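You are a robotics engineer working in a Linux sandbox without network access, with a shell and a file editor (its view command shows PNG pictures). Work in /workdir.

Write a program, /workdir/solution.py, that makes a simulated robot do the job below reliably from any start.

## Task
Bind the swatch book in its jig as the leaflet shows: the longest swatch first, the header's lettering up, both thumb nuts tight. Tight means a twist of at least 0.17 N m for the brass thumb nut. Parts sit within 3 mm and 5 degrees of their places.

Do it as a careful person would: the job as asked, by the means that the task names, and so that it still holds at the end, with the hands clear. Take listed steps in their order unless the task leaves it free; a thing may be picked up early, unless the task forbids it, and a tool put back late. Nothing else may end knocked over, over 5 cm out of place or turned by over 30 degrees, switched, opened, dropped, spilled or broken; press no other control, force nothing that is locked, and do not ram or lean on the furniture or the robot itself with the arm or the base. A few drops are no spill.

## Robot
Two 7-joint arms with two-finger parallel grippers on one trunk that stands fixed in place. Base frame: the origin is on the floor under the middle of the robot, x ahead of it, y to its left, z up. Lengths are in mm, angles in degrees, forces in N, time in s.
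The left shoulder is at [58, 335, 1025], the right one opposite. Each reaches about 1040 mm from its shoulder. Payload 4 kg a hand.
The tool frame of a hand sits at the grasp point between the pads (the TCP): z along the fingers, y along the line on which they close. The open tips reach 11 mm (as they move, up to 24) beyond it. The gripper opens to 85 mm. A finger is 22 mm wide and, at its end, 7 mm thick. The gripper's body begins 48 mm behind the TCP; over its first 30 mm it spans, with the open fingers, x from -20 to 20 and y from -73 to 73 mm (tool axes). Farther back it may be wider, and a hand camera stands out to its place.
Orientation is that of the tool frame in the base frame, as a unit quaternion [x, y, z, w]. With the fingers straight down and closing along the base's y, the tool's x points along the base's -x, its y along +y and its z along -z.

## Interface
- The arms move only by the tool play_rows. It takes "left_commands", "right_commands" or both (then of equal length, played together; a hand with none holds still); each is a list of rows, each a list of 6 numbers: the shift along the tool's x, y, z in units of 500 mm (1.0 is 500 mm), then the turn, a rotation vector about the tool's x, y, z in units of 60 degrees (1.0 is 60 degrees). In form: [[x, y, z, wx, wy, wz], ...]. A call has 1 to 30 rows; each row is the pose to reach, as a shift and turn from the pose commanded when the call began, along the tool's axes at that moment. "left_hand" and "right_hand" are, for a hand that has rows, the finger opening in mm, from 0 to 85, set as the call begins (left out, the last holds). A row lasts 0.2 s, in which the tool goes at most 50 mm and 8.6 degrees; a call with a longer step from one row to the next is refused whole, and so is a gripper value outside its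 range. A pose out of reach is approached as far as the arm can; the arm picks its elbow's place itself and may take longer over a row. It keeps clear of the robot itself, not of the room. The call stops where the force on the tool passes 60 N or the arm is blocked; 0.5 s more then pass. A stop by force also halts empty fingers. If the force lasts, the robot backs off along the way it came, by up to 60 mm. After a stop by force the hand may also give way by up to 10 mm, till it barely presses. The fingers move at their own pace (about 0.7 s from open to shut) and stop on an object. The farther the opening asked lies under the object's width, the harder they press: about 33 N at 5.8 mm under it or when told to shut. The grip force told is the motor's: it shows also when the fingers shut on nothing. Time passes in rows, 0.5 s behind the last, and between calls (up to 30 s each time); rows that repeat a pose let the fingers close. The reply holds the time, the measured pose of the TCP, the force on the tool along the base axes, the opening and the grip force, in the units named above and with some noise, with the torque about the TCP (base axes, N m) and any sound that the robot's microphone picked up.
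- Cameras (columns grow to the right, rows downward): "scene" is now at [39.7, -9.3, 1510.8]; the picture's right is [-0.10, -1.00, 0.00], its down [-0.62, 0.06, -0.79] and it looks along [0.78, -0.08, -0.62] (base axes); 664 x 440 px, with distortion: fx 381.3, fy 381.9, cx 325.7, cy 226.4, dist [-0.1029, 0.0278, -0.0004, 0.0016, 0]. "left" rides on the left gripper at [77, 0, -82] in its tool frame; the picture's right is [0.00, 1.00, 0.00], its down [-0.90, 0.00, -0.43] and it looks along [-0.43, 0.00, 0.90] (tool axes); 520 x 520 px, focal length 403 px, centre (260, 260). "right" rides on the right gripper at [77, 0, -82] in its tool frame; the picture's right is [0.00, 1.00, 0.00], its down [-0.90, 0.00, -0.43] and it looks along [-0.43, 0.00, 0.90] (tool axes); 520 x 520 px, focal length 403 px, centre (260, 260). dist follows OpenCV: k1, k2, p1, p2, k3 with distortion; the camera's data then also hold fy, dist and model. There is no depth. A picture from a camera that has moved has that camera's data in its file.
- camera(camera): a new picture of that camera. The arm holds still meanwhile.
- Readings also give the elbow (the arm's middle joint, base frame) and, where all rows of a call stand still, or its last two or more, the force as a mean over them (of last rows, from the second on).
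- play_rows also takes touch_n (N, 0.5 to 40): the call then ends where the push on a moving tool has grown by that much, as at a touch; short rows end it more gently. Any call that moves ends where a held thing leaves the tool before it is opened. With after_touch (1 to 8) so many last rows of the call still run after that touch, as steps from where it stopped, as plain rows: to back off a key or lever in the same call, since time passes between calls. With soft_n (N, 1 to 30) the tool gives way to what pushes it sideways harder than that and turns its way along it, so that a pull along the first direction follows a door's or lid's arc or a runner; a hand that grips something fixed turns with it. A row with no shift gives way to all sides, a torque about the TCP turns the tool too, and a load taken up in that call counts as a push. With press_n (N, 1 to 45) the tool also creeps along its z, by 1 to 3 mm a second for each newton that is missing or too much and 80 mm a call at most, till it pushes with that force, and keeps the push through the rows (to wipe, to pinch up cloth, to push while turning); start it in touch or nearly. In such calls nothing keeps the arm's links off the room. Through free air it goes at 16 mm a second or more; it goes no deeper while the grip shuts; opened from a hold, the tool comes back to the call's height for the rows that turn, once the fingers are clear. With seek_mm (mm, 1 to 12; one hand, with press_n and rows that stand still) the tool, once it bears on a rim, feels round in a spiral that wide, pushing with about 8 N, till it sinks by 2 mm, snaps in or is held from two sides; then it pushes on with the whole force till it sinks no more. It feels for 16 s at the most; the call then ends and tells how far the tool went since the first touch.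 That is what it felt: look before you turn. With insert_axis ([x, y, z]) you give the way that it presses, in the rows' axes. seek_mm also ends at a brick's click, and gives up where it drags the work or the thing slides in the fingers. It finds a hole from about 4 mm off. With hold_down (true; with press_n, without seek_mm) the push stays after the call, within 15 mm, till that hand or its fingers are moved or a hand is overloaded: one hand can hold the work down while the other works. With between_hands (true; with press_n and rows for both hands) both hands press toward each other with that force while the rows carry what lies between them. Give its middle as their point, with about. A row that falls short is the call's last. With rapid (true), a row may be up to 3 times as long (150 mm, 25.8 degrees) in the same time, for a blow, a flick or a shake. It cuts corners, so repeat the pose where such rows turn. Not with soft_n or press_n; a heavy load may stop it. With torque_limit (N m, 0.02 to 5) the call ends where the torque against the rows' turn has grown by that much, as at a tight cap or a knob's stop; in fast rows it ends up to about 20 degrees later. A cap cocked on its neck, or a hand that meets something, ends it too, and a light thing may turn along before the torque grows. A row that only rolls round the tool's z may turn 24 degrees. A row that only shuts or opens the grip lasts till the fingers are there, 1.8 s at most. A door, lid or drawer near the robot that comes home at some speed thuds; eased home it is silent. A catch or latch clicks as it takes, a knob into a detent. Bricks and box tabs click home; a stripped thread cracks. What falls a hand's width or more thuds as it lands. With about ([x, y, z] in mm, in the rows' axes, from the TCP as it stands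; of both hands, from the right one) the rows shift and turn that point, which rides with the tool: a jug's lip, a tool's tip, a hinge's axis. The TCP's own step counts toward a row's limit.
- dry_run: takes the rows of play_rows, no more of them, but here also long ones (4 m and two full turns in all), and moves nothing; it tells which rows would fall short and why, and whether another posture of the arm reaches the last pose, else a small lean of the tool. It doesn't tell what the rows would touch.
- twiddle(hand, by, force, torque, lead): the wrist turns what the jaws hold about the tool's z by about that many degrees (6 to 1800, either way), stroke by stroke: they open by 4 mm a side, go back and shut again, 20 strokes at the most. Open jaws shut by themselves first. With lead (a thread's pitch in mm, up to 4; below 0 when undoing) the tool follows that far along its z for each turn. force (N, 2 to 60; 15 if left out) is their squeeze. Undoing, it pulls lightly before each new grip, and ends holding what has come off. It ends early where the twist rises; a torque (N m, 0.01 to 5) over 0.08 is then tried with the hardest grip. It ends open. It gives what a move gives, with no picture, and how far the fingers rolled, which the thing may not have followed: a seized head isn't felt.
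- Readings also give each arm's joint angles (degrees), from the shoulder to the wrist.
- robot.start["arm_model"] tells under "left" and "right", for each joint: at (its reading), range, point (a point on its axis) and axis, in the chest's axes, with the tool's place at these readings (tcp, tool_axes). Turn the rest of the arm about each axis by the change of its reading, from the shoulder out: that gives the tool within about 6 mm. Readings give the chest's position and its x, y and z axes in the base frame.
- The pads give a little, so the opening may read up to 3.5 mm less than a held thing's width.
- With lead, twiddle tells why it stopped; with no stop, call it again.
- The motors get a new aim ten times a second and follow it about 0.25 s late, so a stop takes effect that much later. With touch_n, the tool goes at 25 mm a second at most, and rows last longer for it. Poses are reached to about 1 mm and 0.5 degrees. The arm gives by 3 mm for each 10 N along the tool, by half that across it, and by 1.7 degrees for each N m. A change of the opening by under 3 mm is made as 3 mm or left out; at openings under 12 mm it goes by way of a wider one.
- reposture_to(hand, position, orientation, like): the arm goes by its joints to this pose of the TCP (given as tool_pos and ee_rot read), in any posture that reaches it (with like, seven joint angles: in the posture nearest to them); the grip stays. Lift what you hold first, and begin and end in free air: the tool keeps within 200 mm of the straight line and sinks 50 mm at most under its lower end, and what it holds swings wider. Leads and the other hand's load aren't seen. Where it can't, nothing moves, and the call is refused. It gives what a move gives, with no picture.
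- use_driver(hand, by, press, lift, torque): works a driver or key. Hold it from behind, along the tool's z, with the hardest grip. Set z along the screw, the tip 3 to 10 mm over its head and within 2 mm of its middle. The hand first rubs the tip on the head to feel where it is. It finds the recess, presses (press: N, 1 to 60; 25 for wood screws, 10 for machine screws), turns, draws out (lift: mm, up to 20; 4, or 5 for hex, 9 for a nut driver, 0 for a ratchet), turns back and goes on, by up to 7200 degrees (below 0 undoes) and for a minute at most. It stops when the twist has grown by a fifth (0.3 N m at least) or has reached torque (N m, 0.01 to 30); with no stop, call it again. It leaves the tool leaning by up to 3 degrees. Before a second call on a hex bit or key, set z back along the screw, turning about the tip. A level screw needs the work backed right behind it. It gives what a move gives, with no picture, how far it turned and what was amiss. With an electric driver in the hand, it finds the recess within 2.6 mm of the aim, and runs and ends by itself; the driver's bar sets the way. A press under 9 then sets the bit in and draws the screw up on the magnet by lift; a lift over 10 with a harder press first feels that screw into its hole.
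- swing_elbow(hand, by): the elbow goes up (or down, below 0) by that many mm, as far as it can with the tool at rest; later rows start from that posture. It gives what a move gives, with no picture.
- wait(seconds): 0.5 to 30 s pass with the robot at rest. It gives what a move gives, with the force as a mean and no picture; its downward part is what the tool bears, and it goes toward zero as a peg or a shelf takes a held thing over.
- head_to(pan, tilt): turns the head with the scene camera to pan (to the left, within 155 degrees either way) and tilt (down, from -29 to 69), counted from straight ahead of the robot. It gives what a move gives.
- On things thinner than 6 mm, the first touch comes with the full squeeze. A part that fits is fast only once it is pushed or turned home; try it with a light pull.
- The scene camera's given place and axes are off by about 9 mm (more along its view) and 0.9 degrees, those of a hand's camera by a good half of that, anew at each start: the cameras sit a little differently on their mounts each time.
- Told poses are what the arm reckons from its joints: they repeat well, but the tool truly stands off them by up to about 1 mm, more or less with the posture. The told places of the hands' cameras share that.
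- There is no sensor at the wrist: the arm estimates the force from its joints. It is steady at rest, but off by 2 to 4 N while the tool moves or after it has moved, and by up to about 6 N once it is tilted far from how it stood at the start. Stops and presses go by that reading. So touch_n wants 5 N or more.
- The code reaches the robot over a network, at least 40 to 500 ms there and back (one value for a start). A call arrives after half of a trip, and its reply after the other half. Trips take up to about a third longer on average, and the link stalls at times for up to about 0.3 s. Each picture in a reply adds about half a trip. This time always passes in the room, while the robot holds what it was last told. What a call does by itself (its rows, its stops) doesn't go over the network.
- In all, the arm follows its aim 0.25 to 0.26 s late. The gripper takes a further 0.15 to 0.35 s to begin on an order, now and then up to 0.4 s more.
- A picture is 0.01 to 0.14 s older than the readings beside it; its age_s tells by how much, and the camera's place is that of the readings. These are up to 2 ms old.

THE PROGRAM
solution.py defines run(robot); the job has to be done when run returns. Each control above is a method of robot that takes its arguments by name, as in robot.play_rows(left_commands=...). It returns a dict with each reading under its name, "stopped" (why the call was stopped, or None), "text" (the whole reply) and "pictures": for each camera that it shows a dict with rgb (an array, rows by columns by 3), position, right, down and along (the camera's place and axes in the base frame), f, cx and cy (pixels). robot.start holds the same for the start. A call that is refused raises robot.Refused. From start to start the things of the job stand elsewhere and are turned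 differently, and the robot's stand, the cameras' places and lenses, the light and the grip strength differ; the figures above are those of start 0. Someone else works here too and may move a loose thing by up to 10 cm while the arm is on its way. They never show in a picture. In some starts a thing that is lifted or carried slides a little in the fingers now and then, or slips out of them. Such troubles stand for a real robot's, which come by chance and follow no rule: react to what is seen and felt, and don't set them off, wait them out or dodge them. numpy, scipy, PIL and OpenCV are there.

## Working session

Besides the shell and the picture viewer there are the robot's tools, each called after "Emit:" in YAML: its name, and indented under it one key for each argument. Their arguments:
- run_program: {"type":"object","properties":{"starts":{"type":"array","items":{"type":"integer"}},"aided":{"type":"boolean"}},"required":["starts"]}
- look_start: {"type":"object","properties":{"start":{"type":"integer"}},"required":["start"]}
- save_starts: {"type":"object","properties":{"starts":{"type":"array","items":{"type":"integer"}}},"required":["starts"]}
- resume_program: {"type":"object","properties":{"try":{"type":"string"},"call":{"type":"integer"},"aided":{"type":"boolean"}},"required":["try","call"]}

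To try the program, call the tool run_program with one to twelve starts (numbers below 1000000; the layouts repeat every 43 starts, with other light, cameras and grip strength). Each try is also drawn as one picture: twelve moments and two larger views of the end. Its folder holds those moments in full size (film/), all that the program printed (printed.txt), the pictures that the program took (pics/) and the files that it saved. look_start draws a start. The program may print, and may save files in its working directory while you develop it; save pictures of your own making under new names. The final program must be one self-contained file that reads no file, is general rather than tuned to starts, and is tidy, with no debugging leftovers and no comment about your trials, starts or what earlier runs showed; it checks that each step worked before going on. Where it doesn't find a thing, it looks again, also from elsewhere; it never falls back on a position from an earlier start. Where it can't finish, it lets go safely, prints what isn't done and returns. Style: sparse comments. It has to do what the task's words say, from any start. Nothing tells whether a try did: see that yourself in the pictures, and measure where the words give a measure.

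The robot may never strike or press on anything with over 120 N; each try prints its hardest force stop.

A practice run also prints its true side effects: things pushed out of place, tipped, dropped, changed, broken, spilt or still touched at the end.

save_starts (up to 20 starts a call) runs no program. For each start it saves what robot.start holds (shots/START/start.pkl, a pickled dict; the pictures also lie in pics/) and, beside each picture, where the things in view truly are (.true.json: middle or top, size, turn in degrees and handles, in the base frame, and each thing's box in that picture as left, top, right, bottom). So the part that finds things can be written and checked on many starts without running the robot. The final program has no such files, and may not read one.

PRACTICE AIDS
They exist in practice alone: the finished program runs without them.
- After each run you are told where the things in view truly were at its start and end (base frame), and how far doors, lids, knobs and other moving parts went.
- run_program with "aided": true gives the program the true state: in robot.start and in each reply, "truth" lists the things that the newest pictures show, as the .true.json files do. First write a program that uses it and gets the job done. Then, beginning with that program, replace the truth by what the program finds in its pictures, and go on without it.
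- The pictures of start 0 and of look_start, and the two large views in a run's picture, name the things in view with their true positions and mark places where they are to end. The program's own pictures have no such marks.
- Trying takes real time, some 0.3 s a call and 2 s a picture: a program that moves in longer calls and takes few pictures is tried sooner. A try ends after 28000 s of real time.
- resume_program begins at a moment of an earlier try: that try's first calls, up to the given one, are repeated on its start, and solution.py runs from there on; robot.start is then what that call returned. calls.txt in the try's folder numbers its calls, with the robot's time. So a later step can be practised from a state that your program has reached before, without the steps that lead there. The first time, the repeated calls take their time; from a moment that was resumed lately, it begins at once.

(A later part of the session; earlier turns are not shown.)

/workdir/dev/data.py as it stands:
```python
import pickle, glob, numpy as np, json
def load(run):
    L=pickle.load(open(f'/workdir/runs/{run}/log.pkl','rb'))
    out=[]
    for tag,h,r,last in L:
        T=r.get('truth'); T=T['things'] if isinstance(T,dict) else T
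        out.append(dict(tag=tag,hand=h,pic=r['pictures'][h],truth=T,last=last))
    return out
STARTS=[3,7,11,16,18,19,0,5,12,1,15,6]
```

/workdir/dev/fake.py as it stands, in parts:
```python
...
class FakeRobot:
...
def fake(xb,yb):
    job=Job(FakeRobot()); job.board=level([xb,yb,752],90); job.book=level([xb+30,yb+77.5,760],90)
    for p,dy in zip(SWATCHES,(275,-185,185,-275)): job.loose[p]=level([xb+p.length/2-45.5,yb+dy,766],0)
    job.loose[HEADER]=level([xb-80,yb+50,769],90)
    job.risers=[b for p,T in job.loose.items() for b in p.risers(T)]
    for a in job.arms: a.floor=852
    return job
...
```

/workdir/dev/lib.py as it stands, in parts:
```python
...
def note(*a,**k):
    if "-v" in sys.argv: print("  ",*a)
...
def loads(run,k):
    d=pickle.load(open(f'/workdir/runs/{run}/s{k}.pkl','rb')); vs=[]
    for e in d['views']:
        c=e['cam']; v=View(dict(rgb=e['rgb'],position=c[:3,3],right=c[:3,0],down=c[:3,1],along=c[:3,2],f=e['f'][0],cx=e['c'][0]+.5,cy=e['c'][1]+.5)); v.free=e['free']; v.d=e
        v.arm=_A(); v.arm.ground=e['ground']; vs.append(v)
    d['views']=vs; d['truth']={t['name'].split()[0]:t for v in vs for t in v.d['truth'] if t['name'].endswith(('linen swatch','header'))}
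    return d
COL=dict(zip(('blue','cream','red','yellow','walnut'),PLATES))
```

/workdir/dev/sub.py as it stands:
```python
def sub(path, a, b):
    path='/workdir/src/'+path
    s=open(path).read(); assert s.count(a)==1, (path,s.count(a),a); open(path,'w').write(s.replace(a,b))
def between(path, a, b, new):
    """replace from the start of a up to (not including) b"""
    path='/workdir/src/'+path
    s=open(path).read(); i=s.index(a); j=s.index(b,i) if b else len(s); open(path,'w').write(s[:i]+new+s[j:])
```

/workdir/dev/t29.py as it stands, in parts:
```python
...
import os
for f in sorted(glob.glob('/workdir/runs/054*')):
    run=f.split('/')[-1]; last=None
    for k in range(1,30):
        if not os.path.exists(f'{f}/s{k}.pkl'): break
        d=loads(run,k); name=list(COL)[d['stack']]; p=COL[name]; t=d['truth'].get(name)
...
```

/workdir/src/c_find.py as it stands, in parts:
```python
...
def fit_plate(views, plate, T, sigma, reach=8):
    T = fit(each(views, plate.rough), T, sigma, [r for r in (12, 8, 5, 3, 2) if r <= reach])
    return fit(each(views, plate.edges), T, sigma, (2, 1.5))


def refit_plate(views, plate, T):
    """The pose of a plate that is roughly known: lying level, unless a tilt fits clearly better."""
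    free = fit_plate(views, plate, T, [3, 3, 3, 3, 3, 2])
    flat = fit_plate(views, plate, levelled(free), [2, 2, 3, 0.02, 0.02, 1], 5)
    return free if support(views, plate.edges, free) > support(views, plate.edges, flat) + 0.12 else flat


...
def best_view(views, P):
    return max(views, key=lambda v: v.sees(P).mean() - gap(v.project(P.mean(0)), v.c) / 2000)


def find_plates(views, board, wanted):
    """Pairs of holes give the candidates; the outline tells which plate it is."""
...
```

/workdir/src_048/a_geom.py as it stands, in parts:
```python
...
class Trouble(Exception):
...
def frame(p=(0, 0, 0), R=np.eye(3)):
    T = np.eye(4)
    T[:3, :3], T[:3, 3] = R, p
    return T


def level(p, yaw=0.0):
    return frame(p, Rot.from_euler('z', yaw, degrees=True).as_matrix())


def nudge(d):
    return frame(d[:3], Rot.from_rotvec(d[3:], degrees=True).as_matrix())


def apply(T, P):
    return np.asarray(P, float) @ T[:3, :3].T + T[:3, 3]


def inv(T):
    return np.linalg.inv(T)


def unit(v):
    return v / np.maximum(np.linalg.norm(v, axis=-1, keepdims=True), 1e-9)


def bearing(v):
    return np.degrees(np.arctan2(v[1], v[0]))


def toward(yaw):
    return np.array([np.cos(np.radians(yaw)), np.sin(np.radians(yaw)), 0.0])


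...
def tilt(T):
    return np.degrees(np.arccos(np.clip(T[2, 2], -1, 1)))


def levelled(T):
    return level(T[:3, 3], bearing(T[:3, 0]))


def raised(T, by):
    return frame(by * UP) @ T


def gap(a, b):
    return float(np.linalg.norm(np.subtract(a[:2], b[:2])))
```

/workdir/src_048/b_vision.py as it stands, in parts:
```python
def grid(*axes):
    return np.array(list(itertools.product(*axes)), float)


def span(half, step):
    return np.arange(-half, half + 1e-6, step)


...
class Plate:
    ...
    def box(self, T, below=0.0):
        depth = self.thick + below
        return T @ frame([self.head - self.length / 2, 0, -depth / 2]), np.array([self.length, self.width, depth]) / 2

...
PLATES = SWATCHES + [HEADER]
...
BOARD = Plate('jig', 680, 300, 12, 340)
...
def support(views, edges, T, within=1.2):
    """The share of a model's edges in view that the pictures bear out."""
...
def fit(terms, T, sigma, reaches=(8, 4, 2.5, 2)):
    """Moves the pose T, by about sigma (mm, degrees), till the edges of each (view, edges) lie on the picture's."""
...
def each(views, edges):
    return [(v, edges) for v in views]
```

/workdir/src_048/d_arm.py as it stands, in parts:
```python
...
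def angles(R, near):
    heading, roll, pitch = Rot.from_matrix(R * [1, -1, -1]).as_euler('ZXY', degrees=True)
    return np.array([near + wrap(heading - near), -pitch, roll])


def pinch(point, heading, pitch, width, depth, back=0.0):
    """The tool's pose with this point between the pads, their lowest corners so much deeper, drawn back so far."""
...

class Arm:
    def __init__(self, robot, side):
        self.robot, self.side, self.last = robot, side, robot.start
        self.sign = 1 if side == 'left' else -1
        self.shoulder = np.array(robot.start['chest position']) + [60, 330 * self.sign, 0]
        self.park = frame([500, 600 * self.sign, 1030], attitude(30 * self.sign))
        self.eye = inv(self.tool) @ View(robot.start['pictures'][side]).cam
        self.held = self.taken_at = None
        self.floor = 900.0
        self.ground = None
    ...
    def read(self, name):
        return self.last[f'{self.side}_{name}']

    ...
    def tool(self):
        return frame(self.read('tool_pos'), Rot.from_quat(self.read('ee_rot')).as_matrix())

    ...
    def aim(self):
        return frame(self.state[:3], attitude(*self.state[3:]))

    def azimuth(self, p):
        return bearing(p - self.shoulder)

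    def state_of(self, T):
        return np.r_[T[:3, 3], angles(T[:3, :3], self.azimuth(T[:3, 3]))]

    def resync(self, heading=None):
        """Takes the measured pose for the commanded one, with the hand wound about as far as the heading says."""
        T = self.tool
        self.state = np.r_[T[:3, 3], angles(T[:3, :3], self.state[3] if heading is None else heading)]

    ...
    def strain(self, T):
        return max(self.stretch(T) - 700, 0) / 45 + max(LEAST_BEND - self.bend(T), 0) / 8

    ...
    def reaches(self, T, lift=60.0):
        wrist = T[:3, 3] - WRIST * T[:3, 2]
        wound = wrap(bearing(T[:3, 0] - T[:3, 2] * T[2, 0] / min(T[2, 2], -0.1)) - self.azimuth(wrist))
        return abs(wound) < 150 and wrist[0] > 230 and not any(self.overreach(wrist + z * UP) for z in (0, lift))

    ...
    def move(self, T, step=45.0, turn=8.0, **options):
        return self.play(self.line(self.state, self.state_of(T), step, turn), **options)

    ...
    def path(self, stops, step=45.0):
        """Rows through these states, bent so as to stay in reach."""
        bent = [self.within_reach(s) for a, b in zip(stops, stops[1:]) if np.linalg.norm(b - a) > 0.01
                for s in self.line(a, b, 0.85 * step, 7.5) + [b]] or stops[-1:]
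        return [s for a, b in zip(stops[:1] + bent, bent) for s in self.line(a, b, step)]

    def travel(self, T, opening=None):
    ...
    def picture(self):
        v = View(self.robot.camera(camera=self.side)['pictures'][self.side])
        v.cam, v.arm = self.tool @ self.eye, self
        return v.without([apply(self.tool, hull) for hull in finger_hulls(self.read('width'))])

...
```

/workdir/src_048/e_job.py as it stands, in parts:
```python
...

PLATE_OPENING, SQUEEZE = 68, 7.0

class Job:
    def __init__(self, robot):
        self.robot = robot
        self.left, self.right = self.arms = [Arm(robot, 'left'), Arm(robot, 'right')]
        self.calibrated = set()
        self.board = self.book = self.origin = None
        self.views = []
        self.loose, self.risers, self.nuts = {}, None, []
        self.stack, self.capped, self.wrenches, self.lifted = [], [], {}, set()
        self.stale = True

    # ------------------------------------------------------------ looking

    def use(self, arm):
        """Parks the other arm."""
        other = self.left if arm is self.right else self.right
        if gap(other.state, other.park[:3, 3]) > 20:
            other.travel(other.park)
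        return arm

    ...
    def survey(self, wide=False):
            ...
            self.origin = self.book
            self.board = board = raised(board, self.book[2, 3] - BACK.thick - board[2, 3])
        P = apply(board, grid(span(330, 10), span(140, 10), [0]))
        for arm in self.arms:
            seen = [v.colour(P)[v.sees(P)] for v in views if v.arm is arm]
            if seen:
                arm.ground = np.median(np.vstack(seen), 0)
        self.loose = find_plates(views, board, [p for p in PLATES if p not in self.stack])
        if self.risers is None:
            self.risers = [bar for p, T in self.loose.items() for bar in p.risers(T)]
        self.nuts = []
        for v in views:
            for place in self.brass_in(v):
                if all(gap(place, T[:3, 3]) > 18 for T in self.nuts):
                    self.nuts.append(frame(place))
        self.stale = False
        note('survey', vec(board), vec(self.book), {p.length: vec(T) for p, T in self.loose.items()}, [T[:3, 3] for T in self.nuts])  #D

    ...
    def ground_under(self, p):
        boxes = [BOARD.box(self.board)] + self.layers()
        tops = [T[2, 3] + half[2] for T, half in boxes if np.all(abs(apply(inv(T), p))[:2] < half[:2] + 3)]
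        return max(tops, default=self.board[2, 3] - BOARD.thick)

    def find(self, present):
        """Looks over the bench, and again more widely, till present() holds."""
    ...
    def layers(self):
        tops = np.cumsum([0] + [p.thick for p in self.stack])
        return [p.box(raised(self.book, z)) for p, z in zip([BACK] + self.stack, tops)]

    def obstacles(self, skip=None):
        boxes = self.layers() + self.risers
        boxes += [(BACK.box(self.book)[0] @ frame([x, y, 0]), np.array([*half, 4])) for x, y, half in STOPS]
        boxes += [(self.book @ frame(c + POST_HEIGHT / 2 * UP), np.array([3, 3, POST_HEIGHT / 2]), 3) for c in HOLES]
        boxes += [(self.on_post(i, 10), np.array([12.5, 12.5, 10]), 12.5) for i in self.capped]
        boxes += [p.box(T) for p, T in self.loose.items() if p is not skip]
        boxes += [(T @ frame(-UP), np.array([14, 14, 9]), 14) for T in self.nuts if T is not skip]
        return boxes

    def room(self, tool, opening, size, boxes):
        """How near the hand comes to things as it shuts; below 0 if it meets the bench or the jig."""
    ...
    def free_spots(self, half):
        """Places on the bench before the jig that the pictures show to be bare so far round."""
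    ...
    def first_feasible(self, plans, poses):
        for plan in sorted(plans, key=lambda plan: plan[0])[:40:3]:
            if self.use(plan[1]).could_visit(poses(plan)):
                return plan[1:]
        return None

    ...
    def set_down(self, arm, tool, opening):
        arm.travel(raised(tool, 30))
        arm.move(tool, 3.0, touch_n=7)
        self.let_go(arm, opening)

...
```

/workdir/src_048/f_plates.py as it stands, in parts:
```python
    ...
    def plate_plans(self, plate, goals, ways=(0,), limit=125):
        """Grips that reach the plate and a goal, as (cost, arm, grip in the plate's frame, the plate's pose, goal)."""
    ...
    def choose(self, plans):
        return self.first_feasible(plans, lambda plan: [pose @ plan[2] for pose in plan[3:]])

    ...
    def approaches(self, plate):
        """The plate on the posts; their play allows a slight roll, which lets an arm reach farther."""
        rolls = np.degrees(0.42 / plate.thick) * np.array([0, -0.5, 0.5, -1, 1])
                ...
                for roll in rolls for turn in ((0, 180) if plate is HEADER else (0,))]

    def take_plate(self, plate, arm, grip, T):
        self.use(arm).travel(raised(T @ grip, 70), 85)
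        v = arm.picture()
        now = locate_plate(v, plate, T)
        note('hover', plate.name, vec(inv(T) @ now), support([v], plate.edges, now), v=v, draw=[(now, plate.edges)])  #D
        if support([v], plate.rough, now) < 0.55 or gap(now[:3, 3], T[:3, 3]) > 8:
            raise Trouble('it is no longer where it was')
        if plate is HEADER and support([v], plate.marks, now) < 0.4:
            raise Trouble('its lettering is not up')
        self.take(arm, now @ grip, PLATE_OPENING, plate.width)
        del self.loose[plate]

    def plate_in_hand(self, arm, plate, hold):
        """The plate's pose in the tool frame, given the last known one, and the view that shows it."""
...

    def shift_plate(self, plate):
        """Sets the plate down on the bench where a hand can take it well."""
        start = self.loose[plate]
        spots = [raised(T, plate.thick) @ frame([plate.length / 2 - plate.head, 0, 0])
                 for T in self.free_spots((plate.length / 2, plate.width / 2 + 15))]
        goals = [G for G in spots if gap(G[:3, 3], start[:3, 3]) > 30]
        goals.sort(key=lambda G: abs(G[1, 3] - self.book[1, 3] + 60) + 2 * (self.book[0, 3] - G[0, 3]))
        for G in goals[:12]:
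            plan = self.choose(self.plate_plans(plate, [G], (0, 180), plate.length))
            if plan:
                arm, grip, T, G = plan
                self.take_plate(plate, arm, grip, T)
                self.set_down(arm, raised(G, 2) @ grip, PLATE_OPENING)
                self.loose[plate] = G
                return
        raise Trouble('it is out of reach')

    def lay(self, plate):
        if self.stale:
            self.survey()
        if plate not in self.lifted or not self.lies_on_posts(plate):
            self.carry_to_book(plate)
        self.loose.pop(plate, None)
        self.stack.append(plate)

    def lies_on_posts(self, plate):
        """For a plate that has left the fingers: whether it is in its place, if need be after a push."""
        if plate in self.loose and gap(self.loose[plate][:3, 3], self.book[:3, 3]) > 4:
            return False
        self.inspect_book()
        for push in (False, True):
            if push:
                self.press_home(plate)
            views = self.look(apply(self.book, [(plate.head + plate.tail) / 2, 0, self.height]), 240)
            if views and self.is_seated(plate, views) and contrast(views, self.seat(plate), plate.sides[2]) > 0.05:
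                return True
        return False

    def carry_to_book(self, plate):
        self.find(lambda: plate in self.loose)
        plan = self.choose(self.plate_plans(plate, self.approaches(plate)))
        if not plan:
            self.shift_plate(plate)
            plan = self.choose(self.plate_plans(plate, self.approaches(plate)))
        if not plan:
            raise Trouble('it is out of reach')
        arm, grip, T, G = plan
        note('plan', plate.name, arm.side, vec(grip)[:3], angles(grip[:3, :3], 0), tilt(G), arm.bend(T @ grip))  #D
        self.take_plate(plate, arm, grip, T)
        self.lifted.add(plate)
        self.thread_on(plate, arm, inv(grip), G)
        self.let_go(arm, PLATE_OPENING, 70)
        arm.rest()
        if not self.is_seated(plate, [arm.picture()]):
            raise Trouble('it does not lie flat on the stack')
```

View /tmp/m.png

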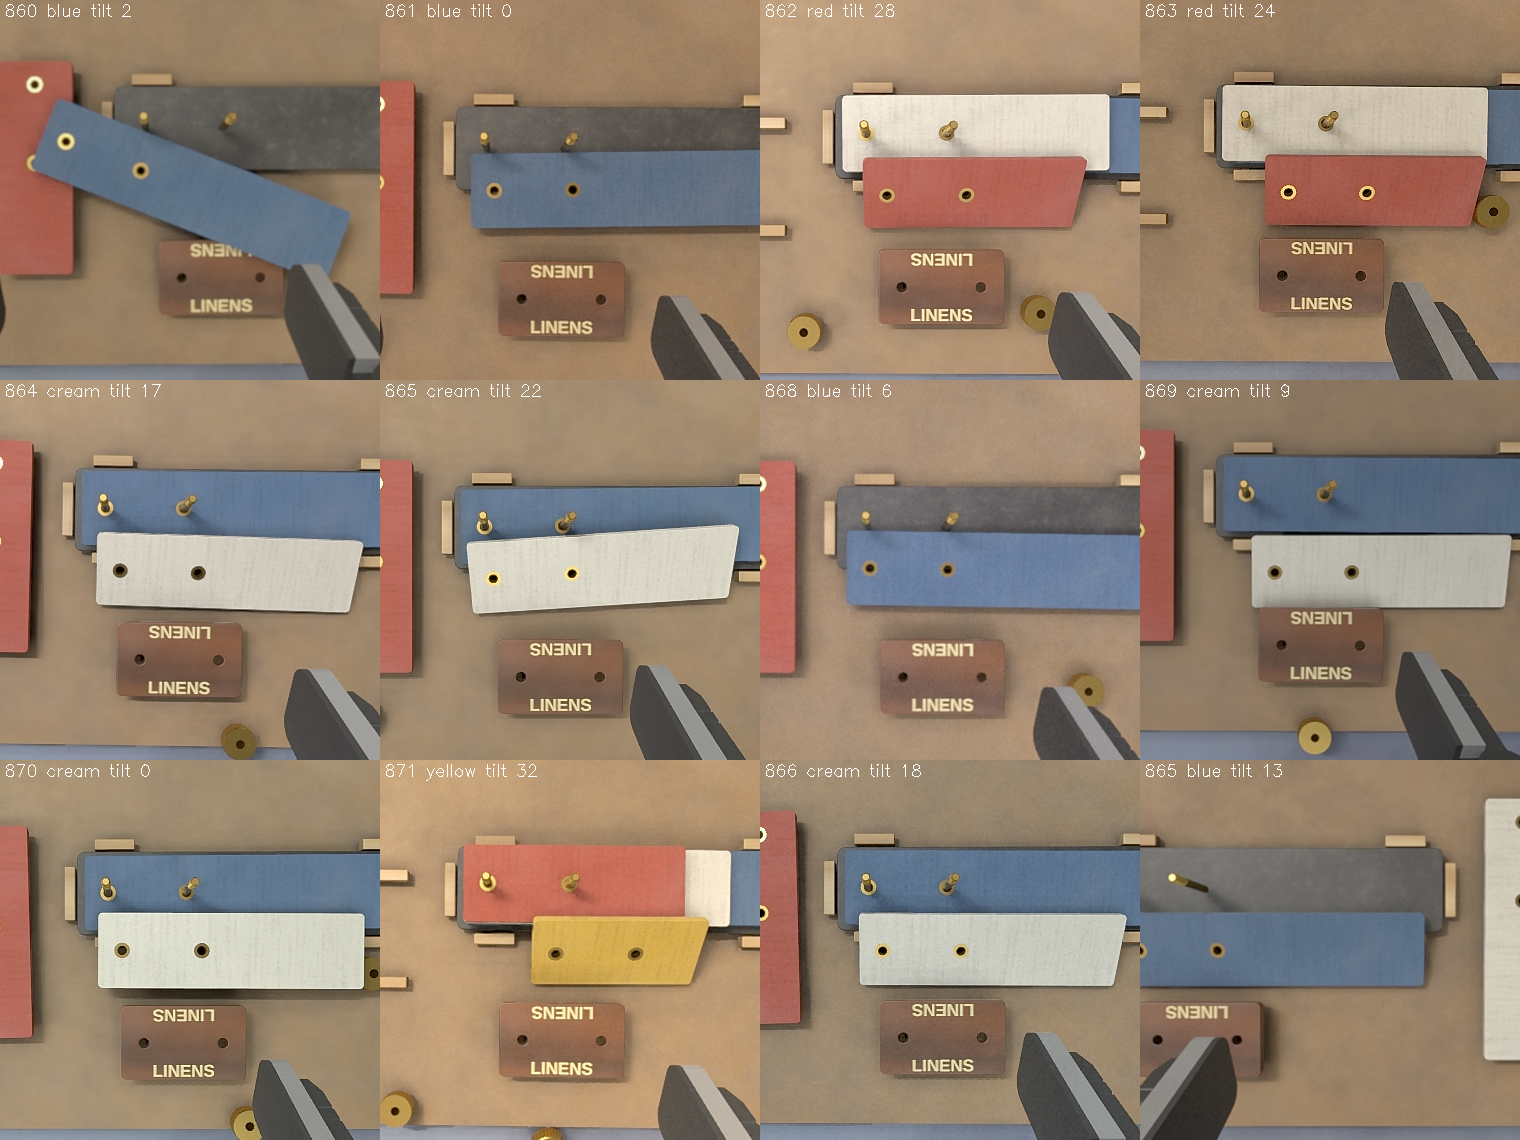

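```bash
cd /workdir; python - <<'E'
import sys; sys.path.insert(0,'dev')
from sub import *
between('f_plates.py','    def shift_plate(','    def lay(','''    def shift_plate(self, plate):
        """Sets the plate down on the bench where a hand can take it well; False if no grip gets it."""
        start = self.loose[plate]
        if not self.plate_plans(plate, [start], (0, 180), plate.length):
            return False
        spots = [raised(T, plate.thick) @ frame([plate.length / 2 - plate.head, 0, 0])
                 for T in self.free_spots((plate.length / 2, plate.width / 2 + 15))]
        goals = [G for G in spots if gap(G[:3, 3], start[:3, 3]) > 30]
        goals.sort(key=lambda G: abs(G[1, 3] - self.book[1, 3] + 60) + 2 * (self.book[0, 3] - G[0, 3]))
        for G in goals[:12]:
            plan = self.choose(self.plate_plans(plate, [G], (0, 180), plate.length))
            if plan:
                arm, grip, T, G = plan
                self.take_plate(plate, arm, grip, T)
                self.set_down(arm, raised(G, 2) @ grip, PLATE_OPENING)
                self.loose[plate] = G
                return True
        return False

    def clutter(self, plate, lead, trail, pull, boxes):
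        """How much a plate meets things or leaves the jig as it is pulled by one end, the other trailing."""
        body = grid(np.arange(END_INSET, END_INSET - plate.length, -6), span(42, 6), [0])
        length, shares = gap(lead, trail), []
        for p in np.linspace(lead, lead + pull, 7)[1:]:
            trail = p - unit(p - trail) * length
            P = apply(level(p, bearing(p - trail)), body)
            blocked = np.any([covers(P, *box[:2]) for box in boxes], 0) | ~covers(P, *BOARD.box(self.board))
            shares.append(blocked.mean())
        return np.mean(shares) + shares[-1]

    def drag_plate(self, plate):
        """Draws a plate that no grip gets toward a clear part of the jig, with the shut fingers on one end."""
        ends = apply(self.loose[plate], [[plate.head - END_INSET, 0, 0], [plate.tail + END_INSET, 0, 0]])
        boxes, plans = self.obstacles(plate), []
        for (lead, trail), way, far in itertools.product((ends, ends[::-1]), range(0, 360, 15), (60, 90, 120)):
            pull = far * toward(way)
            if pull @ unit(lead - trail) < 0.2 * far:
                continue
            clutter = self.clutter(plate, lead, trail, pull, boxes)
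            for arm in self.arms:
                for pitch in (20, 30, 10, 40, 0, 50):
                    tools = [pinch(p, arm.azimuth(lead), pitch, 0, 0) for p in np.linspace(lead, lead + pull, 8)]
                    if all(arm.reaches(T) and self.room(raised(T, 3), 0, 0, boxes) > 2 for T in tools):
                        plans.append((clutter + (arm.strain(tools[0]) + pitch / 50) / 20, arm, tools[0], tools[-1]))
                        break
        plan = self.first_feasible(plans, lambda plan: plan[2:])
        if not plan:
            raise Trouble('it is out of reach')
        arm, start, end = plan
        note('drag', plate.name, arm.side, arm.state_of(start), (end - start)[:3, 3], min(p[0] for p in plans))  #D
        self.stale, self.misses = True, 0
        arm.travel(raised(start, 30), 0)
        if arm.move(raised(start, -12), 2.0, touch_n=6):
            raise Trouble('the fingers did not meet it')
        note('touched', arm.tool[2, 3] - start[2, 3], arm.read('contact_force'))  #D
        arm.move(frame((end - start)[:3, 3]) @ arm.aim, 4.2, press_n=9, insert_axis=list(-arm.aim[2, :3]))
        note('dragged', arm.tool[:3, 3] - end[:3, 3], arm.read('contact_force'), arm.last['text'].split('\\n')[-2:])  #D
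        arm.resync()
        arm.move(raised(arm.aim, 60), 10.0)

''')
between('f_plates.py','    def carry_to_book(','        arm, grip, T, G = plan\n        note(\'plan\'','''    def carry_to_book(self, plate):
        for _ in range(4):
            self.find(lambda: plate in self.loose)
            plan = self.misses < 2 and self.choose(self.plate_plans(plate, self.approaches(plate)))
            if plan:
                break
            if self.misses >= 2 or not self.shift_plate(plate):
                self.drag_plate(plate)
        else:
            raise Trouble('it is out of reach')
''')
sub('f_plates.py','''        self.use(arm).travel(raised(T @ grip, 70), 85)
        v = arm.picture()
''','''        self.misses += 1
        self.use(arm).travel(raised(T @ grip, 70), 85)
        v = arm.picture()
''')
sub('f_plates.py','''        del self.loose[plate]
''','''        del self.loose[plate]
        self.misses = 0
''')
sub('e_job.py','PLATE_OPENING, SQUEEZE = 68, 7.0','PLATE_OPENING, SQUEEZE, END_INSET = 68, 7.0, 20')
sub('e_job.py','''        self.loose, self.risers, self.nuts = {}, None, []
''','''        self.loose, self.last_seen, self.risers, self.nuts = {}, {}, None, []
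''')
sub('e_job.py','''        self.stale = True

    # ---''','''        self.stale, self.misses = True, 0

    # ---''')
sub('e_job.py','''        if self.risers is None:
''','''        self.last_seen.update(self.loose)
        if self.risers is None:
''')
sub('e_job.py','''        boxes += [p.box(T) for p, T in self.loose.items() if p is not skip]
''','''        boxes += [p.box(T) for p, T in self.last_seen.items() if p is not skip and p not in self.stack]
''')
sub('e_job.py','''        boxes = [BOARD.box(self.board)] + self.layers()
        tops = [T[2, 3] + half[2] for T, half in boxes if np.all(abs(apply(inv(T), p))[:2] < half[:2] + 3)]
''','''        tops = [T[2, 3] + half[2] for T, half in [BOARD.box(self.board)] + self.layers() if covers(p, T, half)]
''')
sub('d_arm.py','''class Arm:
''','''def covers(P, T, half):
    """Whether points lie over or under a box."""
    return np.all(abs(apply(inv(T), P))[..., :2] < half[:2] + 3, -1)


class Arm:
''')
E
cd dev; cat > t31.py <<'E'
from fake import *
import time,os
class Done(Exception): pass
for run,k in (('860',1),('861',1),('862',3),('863',3),('864',2),('865',3),('868',1),('869',2),('870',2),('871',4),('866',3),('865',1)):
    d=loads('054_start'+run,k); name=list(COL)[d['stack']]; p=COL[name]
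    job=Job(FakeRobot()); job.board,job.book,job.risers,job.nuts=d['board'],d['book'],d['risers'],d['nuts']; job.stack=PLATES[:d['stack']]
    job.last_seen=dict(fake(*job.board[:2,3]).loose); job.loose=find_plates(d['views'],job.board,PLATES[d['stack']:]); job.last_seen.update(job.loose)
    for a in job.arms: a.floor=852
    def ff(plans,poses):
        plans.sort(key=lambda p:p[0])
        for c,arm,a,b in plans[:1]:
            B=inv(job.book); print(run,name,len(plans),f'{c:.2f}',arm.side,apply(B,apply(a,[0,0,24])).round(0),(B[:3,:3]@(b-a)[:3,3]).round(0),angles(a[:3,:3],0).round(0),f'{time.time()-t0:.1f}s',[p.length for p in job.loose])
        raise Done
    job.first_feasible=ff; t0=time.time()
    try: job.drag_plate(p)
    except Done: pass
E
python t31.py
```

```text
860 blue 120 0.55 left [-96.  72.  18.] [-116.   31.    0.] [-30.  20.   0.] 3.7s [225, 120, 190]
861 blue 114 0.47 left [-172.   20.   10.] [-60. 104.   0.] [-40.  20.   0.] 3.8s [190, 155, 225, 91, 120]
862 red 84 0.26 left [-111.   38.   15.] [-103.   61.    0.] [-40.  20.   0.] 4.5s [91, 155, 120]
863 red 90 0.30 left [-125.   41.   15.] [-85.  85.  -0.] [-32.  20.   0.] 4.4s [120, 91, 155]
864 cream 118 0.28 left [-141.   42.    9.] [-104.   60.    0.] [-37.  20.  -0.] 4.4s [91, 155, 190, 120]
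865 cream 16 0.74 left [16. 29.  7.] [ 60. 104.   0.] [-25.  30.  -0.] 3.3s [91, 155, 190, 120]
868 blue 115 0.51 left [-167.   24.   10.] [-60. 104.  -0.] [-30.  20.   0.] 4.3s [91, 155, 225, 190, 120]
869 cream 30 0.35 right [-143.   46.    3.] [-61. 103.   0.] [18. 20.  0.] 7.6s [91, 155, 190, 120]
870 cream 120 0.38 left [-141.   36.   16.] [-85.  85.   0.] [-34.  20.   0.] 3.6s [155, 190, 91, 120]
871 yellow 33 0.12 right [-108.   47.   -2.] [-85.  85.  -0.] [16. -0. -0.] 4.1s [120, 91]
866 cream 30 0.32 left [-140.   35.    3.] [-85.  84.  -0.] [-33.  30.   0.] 3.5s [91, 155, 190, 120]
865 blue 50 0.37 right [-167.   36.    5.] [-59. 104.  -0.] [13. 20.  0.] 7.0s [91, 190, 155, 225, 120]
```

```bash
cd /workdir/dev; cat > t32.py <<'E'
from lib import *
import os
old_refit=refit_plate
def refit2(views, plate, T):
    def quality(T): return support(views, plate.edges, T)
    free = fit_plate(views, plate, T, [3, 3, 3, 3, 3, 2])
    flat = fit_plate(views, plate, levelled(free), [2, 2, 3, 0.02, 0.02, 1], 5)
    if quality(flat) < 0.88:
        holes = fit(each(views, hole_edges), flat, [3, 3, 10, 0.1, 0.1, 2], (4, 3, 2))
        free = max([free] + [fit_plate(views, plate, holes @ nudge([0, 0, 0, roll, 0, 0]), [3, 3, 8, 8, 4, 2], 5) for roll in span(30, 15)], key=quality)
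    return free if quality(free) > quality(flat) + 0.12 else flat
for f in sorted(glob.glob('/workdir/runs/054*')):
    run=f.split('/')[-1]; last=None
    for k in range(1,30):
        if not os.path.exists(f'{f}/s{k}.pkl'): break
        d=loads(run,k); name=list(COL)[d['stack']]; p=COL[name]; t=d['truth'].get(name)
        if t is None or (name,t['centre'])==last: continue
        last=(name,t['centre'])
        s=f"{run} {k} {name} tilt {t['tilt']}"
        for fn in (old_refit,refit2):
            refit_plate=fn; import lib; lib.refit_plate=fn; lib.find_plates.__globals__['refit_plate']=fn
            L=find_plates(d['views'],d['board'],[p])
            if p in L:
                T=L[p]; c=apply(T,[p.head-p.length/2,0,-p.thick/2]); v=best_view(d['views'],apply(T,p.rim[:,:3]))
                s+=f" | est {(c-t['centre']).round(1)} tilt {tilt(T):.1f} q {support([v],p.edges,T):.2f}"
        print(s)
E
python t32.py
```

```text
054_start860 1 blue tilt 2 | est [ 0.  -0.3  0.5] tilt 0.0 q 1.00 | est [ 0.  -0.3  0.5] tilt 0.0 q 1.00
054_start861 1 blue tilt 0 | est [0.5 0.4 0.4] tilt 0.0 q 1.00 | est [0.5 0.4 0.4] tilt 0.0 q 1.00
054_start862 1 blue tilt 7 | est [ 0.2 -0.1  0. ] tilt 7.0 q 1.00 | est [ 0.2 -0.1  0. ] tilt 7.0 q 1.00
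054_start862 2 cream tilt 16 | est [-1.8 -0.1  0.4] tilt 15.7 q 1.00 | est [-1.8 -0.1  0.4] tilt 15.7 q 1.00
054_start862 3 red tilt 28 | est [-2.7 -0.3 -0.5] tilt 0.0 q 0.74 | est [-1.9 -0.4 -0.1] tilt 28.7 q 1.00
054_start863 1 blue tilt 0 | est [-0.   0.  -0.3] tilt 0.0 q 1.00 | est [-0.   0.  -0.3] tilt 0.0 q 1.00
054_start863 2 cream tilt 0 | est [-0.3  0.5 -0.3] tilt 0.0 q 0.98 | est [-0.3  0.5 -0.3] tilt 0.0 q 0.98
054_start863 3 red tilt 24 | est [-1.9  0.1  1.6] tilt 0.0 q 0.92 | est [-1.9  0.1  1.6] tilt 0.0 q 0.92
054_start864 1 blue tilt 0 | est [-1.7  1.2 -0.3] tilt 0.0 q 1.00 | est [-1.7  1.2 -0.3] tilt 0.0 q 1.00
054_start864 2 cream tilt 17 | est [-1.8  0.5 -1.3] tilt 16.6 q 0.95 | est [-1.8  0.5 -1.3] tilt 16.6 q 0.95
054_start865 1 blue tilt 13 | est [ 0.2  0.2 -4. ] tilt 0.0 q 0.92 | est [ 0.2  0.2 -4. ] tilt 0.0 q 0.92
054_start865 3 cream tilt 22 | est [  1.    0.8 -10.2] tilt 0.0 q 0.71 | est [ 0.   0.4 -0.8] tilt 22.9 q 1.00
054_start866 1 blue tilt 1 | est [0.8 0.  0.4] tilt 0.0 q 1.00 | est [0.8 0.  0.4] tilt 0.0 q 1.00
054_start866 2 blue tilt 1 | est [0.5 0.5 1.4] tilt 0.0 q 1.00 | est [0.5 0.5 1.4] tilt 0.0 q 1.00
054_start866 3 cream tilt 18 | est [ 1.4  0.5 -7.3] tilt 0.0 q 0.74 | est [0.7 0.3 1.1] tilt 18.9 q 1.00
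054_start867 1 blue tilt 13 | est [-0.1  0.4  0.3] tilt 14.0 q 1.00 | est [-0.1  0.4  0.3] tilt 14.0 q 1.00
054_start867 2 cream tilt 18 | est [ 0.5  0.8 -8.3] tilt 0.0 q 0.75 | est [0.1 0.2 0. ] tilt 18.3 q 1.00
054_start868 1 blue tilt 6 | est [-0.2  0.   0.1] tilt 0.0 q 1.00 | est [-0.2  0.   0.1] tilt 0.0 q 1.00
054_start869 1 blue tilt 6 | est [-1.2  0.2 -0. ] tilt 5.9 q 1.00 | est [-1.2  0.2 -0. ] tilt 5.9 q 1.00
054_start869 2 cream tilt 9 | est [-1.1  0.1 -2.8] tilt 0.0 q 0.90 | est [-1.1  0.1 -2.8] tilt 0.0 q 0.90
054_start870 1 blue tilt 7 | est [-0.3 -2.7 -2. ] tilt 0.0 q 0.94 | est [-0.3 -2.7 -2. ] tilt 0.0 q 0.94
054_start870 2 cream tilt 0 | est [-0.5 -0.6  0.5] tilt 0.0 q 1.00 | est [-0.5 -0.6  0.5] tilt 0.0 q 1.00
054_start871 1 blue tilt 0 | est [0.1 0.7 0.2] tilt 0.0 q 1.00 | est [0.1 0.7 0.2] tilt 0.0 q 1.00
054_start871 2 cream tilt 4 | est [ 0.1  0.5 -0.1] tilt 3.1 q 1.00 | est [ 0.1  0.5 -0.1] tilt 3.1 q 1.00
054_start871 3 red tilt 15 | est [-0.6  1.   0.4] tilt 16.6 q 1.00 | est [-0.6  1.   0.4] tilt 16.6 q 1.00
054_start871 4 yellow tilt 32 | est [ -0.8  -4.3 -15.5] tilt 0.0 q 0.62 | est [-0.7 -0.7 -1.7] tilt 33.5 q 1.00
```

```bash
cd /workdir && ls && wc -l src/*.py && cat dev/build.sh && cat dev/t32.py && cat dev/x_drop.py
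```

```text
__pycache__
dev
pics
runs
shots
solution.py
src
src_016
src_025
src_042
src_048
start0
   72 src/a_geom.py
  289 src/b_vision.py
  222 src/c_find.py
  284 src/d_arm.py
   97 src/d_wrench.py
  236 src/e_job.py
  226 src/f_plates.py
  267 src/g_nuts.py
   36 src/h_run.py
 1729 total
#!/bin/bash
cd /workdir
if [ "$1" = final ]; then cat src/*.py | grep -v '#D$' > solution.py; else cat src/*.py dev/hook.py $1 > solution.py; fi
python -m py_compile solution.py && wc -l solution.py
from lib import *
import os
old_refit=refit_plate
def refit2(views, plate, T):
    def quality(T): return support(views, plate.edges, T)
    free = fit_plate(views, plate, T, [3, 3, 3, 3, 3, 2])
    flat = fit_plate(views, plate, levelled(free), [2, 2, 3, 0.02, 0.02, 1], 5)
    if quality(flat) < 0.88:
        holes = fit(each(views, hole_edges), flat, [3, 3, 10, 0.1, 0.1, 2], (4, 3, 2))
        free = max([free] + [fit_plate(views, plate, holes @ nudge([0, 0, 0, roll, 0, 0]), [3, 3, 8, 8, 4, 2], 5) for roll in span(30, 15)], key=quality)
    return free if quality(free) > quality(flat) + 0.12 else flat
for f in sorted(glob.glob('/workdir/runs/054*')):
    run=f.split('/')[-1]; last=None
    for k in range(1,30):
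        if not os.path.exists(f'{f}/s{k}.pkl'): break
        d=loads(run,k); name=list(COL)[d['stack']]; p=COL[name]; t=d['truth'].get(name)
        if t is None or (name,t['centre'])==last: continue
        last=(name,t['centre'])
        s=f"{run} {k} {name} tilt {t['tilt']}"
        for fn in (old_refit,refit2):
            refit_plate=fn; import lib; lib.refit_plate=fn; lib.find_plates.__globals__['refit_plate']=fn
            L=find_plates(d['views'],d['board'],[p])
            if p in L:
                T=L[p]; c=apply(T,[p.head-p.length/2,0,-p.thick/2]); v=best_view(d['views'],apply(T,p.rim[:,:3]))
                s+=f" | est {(c-t['centre']).round(1)} tilt {tilt(T):.1f} q {support([v],p.edges,T):.2f}"
        print(s)
def _run(robot):
    rng=np.random.default_rng(int(abs(robot.start['left_tool_pos'][0]*1000+robot.start['right_tool_pos'][1]*77))+SEED)
    job=Job(robot); dropped=set(); thread_on=job.thread_on; survey=job.survey; K=[0]
    def truth():
        return [(t['name'].split()[0],t['centre'],t['yaw'],t.get('tilt'),t.get('foot_top_z')) for t in robot.truth or [] if t['name'].endswith(('linen swatch','header'))]
    def fake(plate,arm,hold,goal):
        if plate in dropped: return thread_on(plate,arm,hold,goal)
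        dropped.add(plate)
        turned=inv(job.seat(plate))@goal
        side=job.book[:3,1]*np.sign(job.book[:3,1]@(arm.shoulder-job.book[:3,3])); ahead=(job.book@turned)[:3,0]
        lead=apply(inv(hold),[0,0,20])[0]-HOLES[1,0]
        def tool_for(z,shift=(0,0,0)): return frame(shift)@raised(job.book,z+plate.thick)@turned@inv(hold)
        H=tool_for(POST_HEIGHT+16,side*44-ahead*max(lead+35,10))
        stops=arm.route(arm.state,arm.state_of(H))+[arm.state_of(tool_for(POST_HEIGHT+12))]
        states=arm.path(stops,20.0); k=int(rng.uniform(0.15,1)*len(states))+1
        states=arm.path([arm.state]+states[:k][2::3]+[states[:k][-1]])
        for part in np.array_split(states,len(states)//16+1):
            arm.play(arm.line(arm.state,part[0])+list(part[1:])); arm.keep_posture()
        note('DROP',plate.name,k,arm.state); arm.held=None; arm.set_fingers(62); arm.rest(1.5); arm.held=plate.width+20
        raise Trouble('dropped')
    def saved(wide=False):
        survey(wide)
        if dropped:
            K[0]+=1; note('SAVED',K[0],wide,{p.length:(vec(T),tilt(T)) for p,T in job.loose.items() if p in dropped})
            pickle.dump(dict(views=[dict(rgb=v.rgb.astype(np.uint8),cam=v.cam,free=v.free,f=v.f,c=v.c,tool=None,ground=v.arm.ground,truth=v.truth) for v in job.views],book=job.book,board=job.board,risers=job.risers,stack=len(job.stack),nuts=job.nuts),open(f's{K[0]}.pkl','wb'))
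    pic=Arm.picture
    def picture(self):
        v=pic(self); v.truth=robot.truth; return v
    Arm.picture=picture
    job.thread_on=fake; job.survey=saved
    for plate in PLATES:
        t=job.manage(functools.partial(job.lay,plate),5)
        note('RESULT',plate.name,t); print(plate.name,t)
        if t: break
    job.manage(job.park,2)
SEED=0
```

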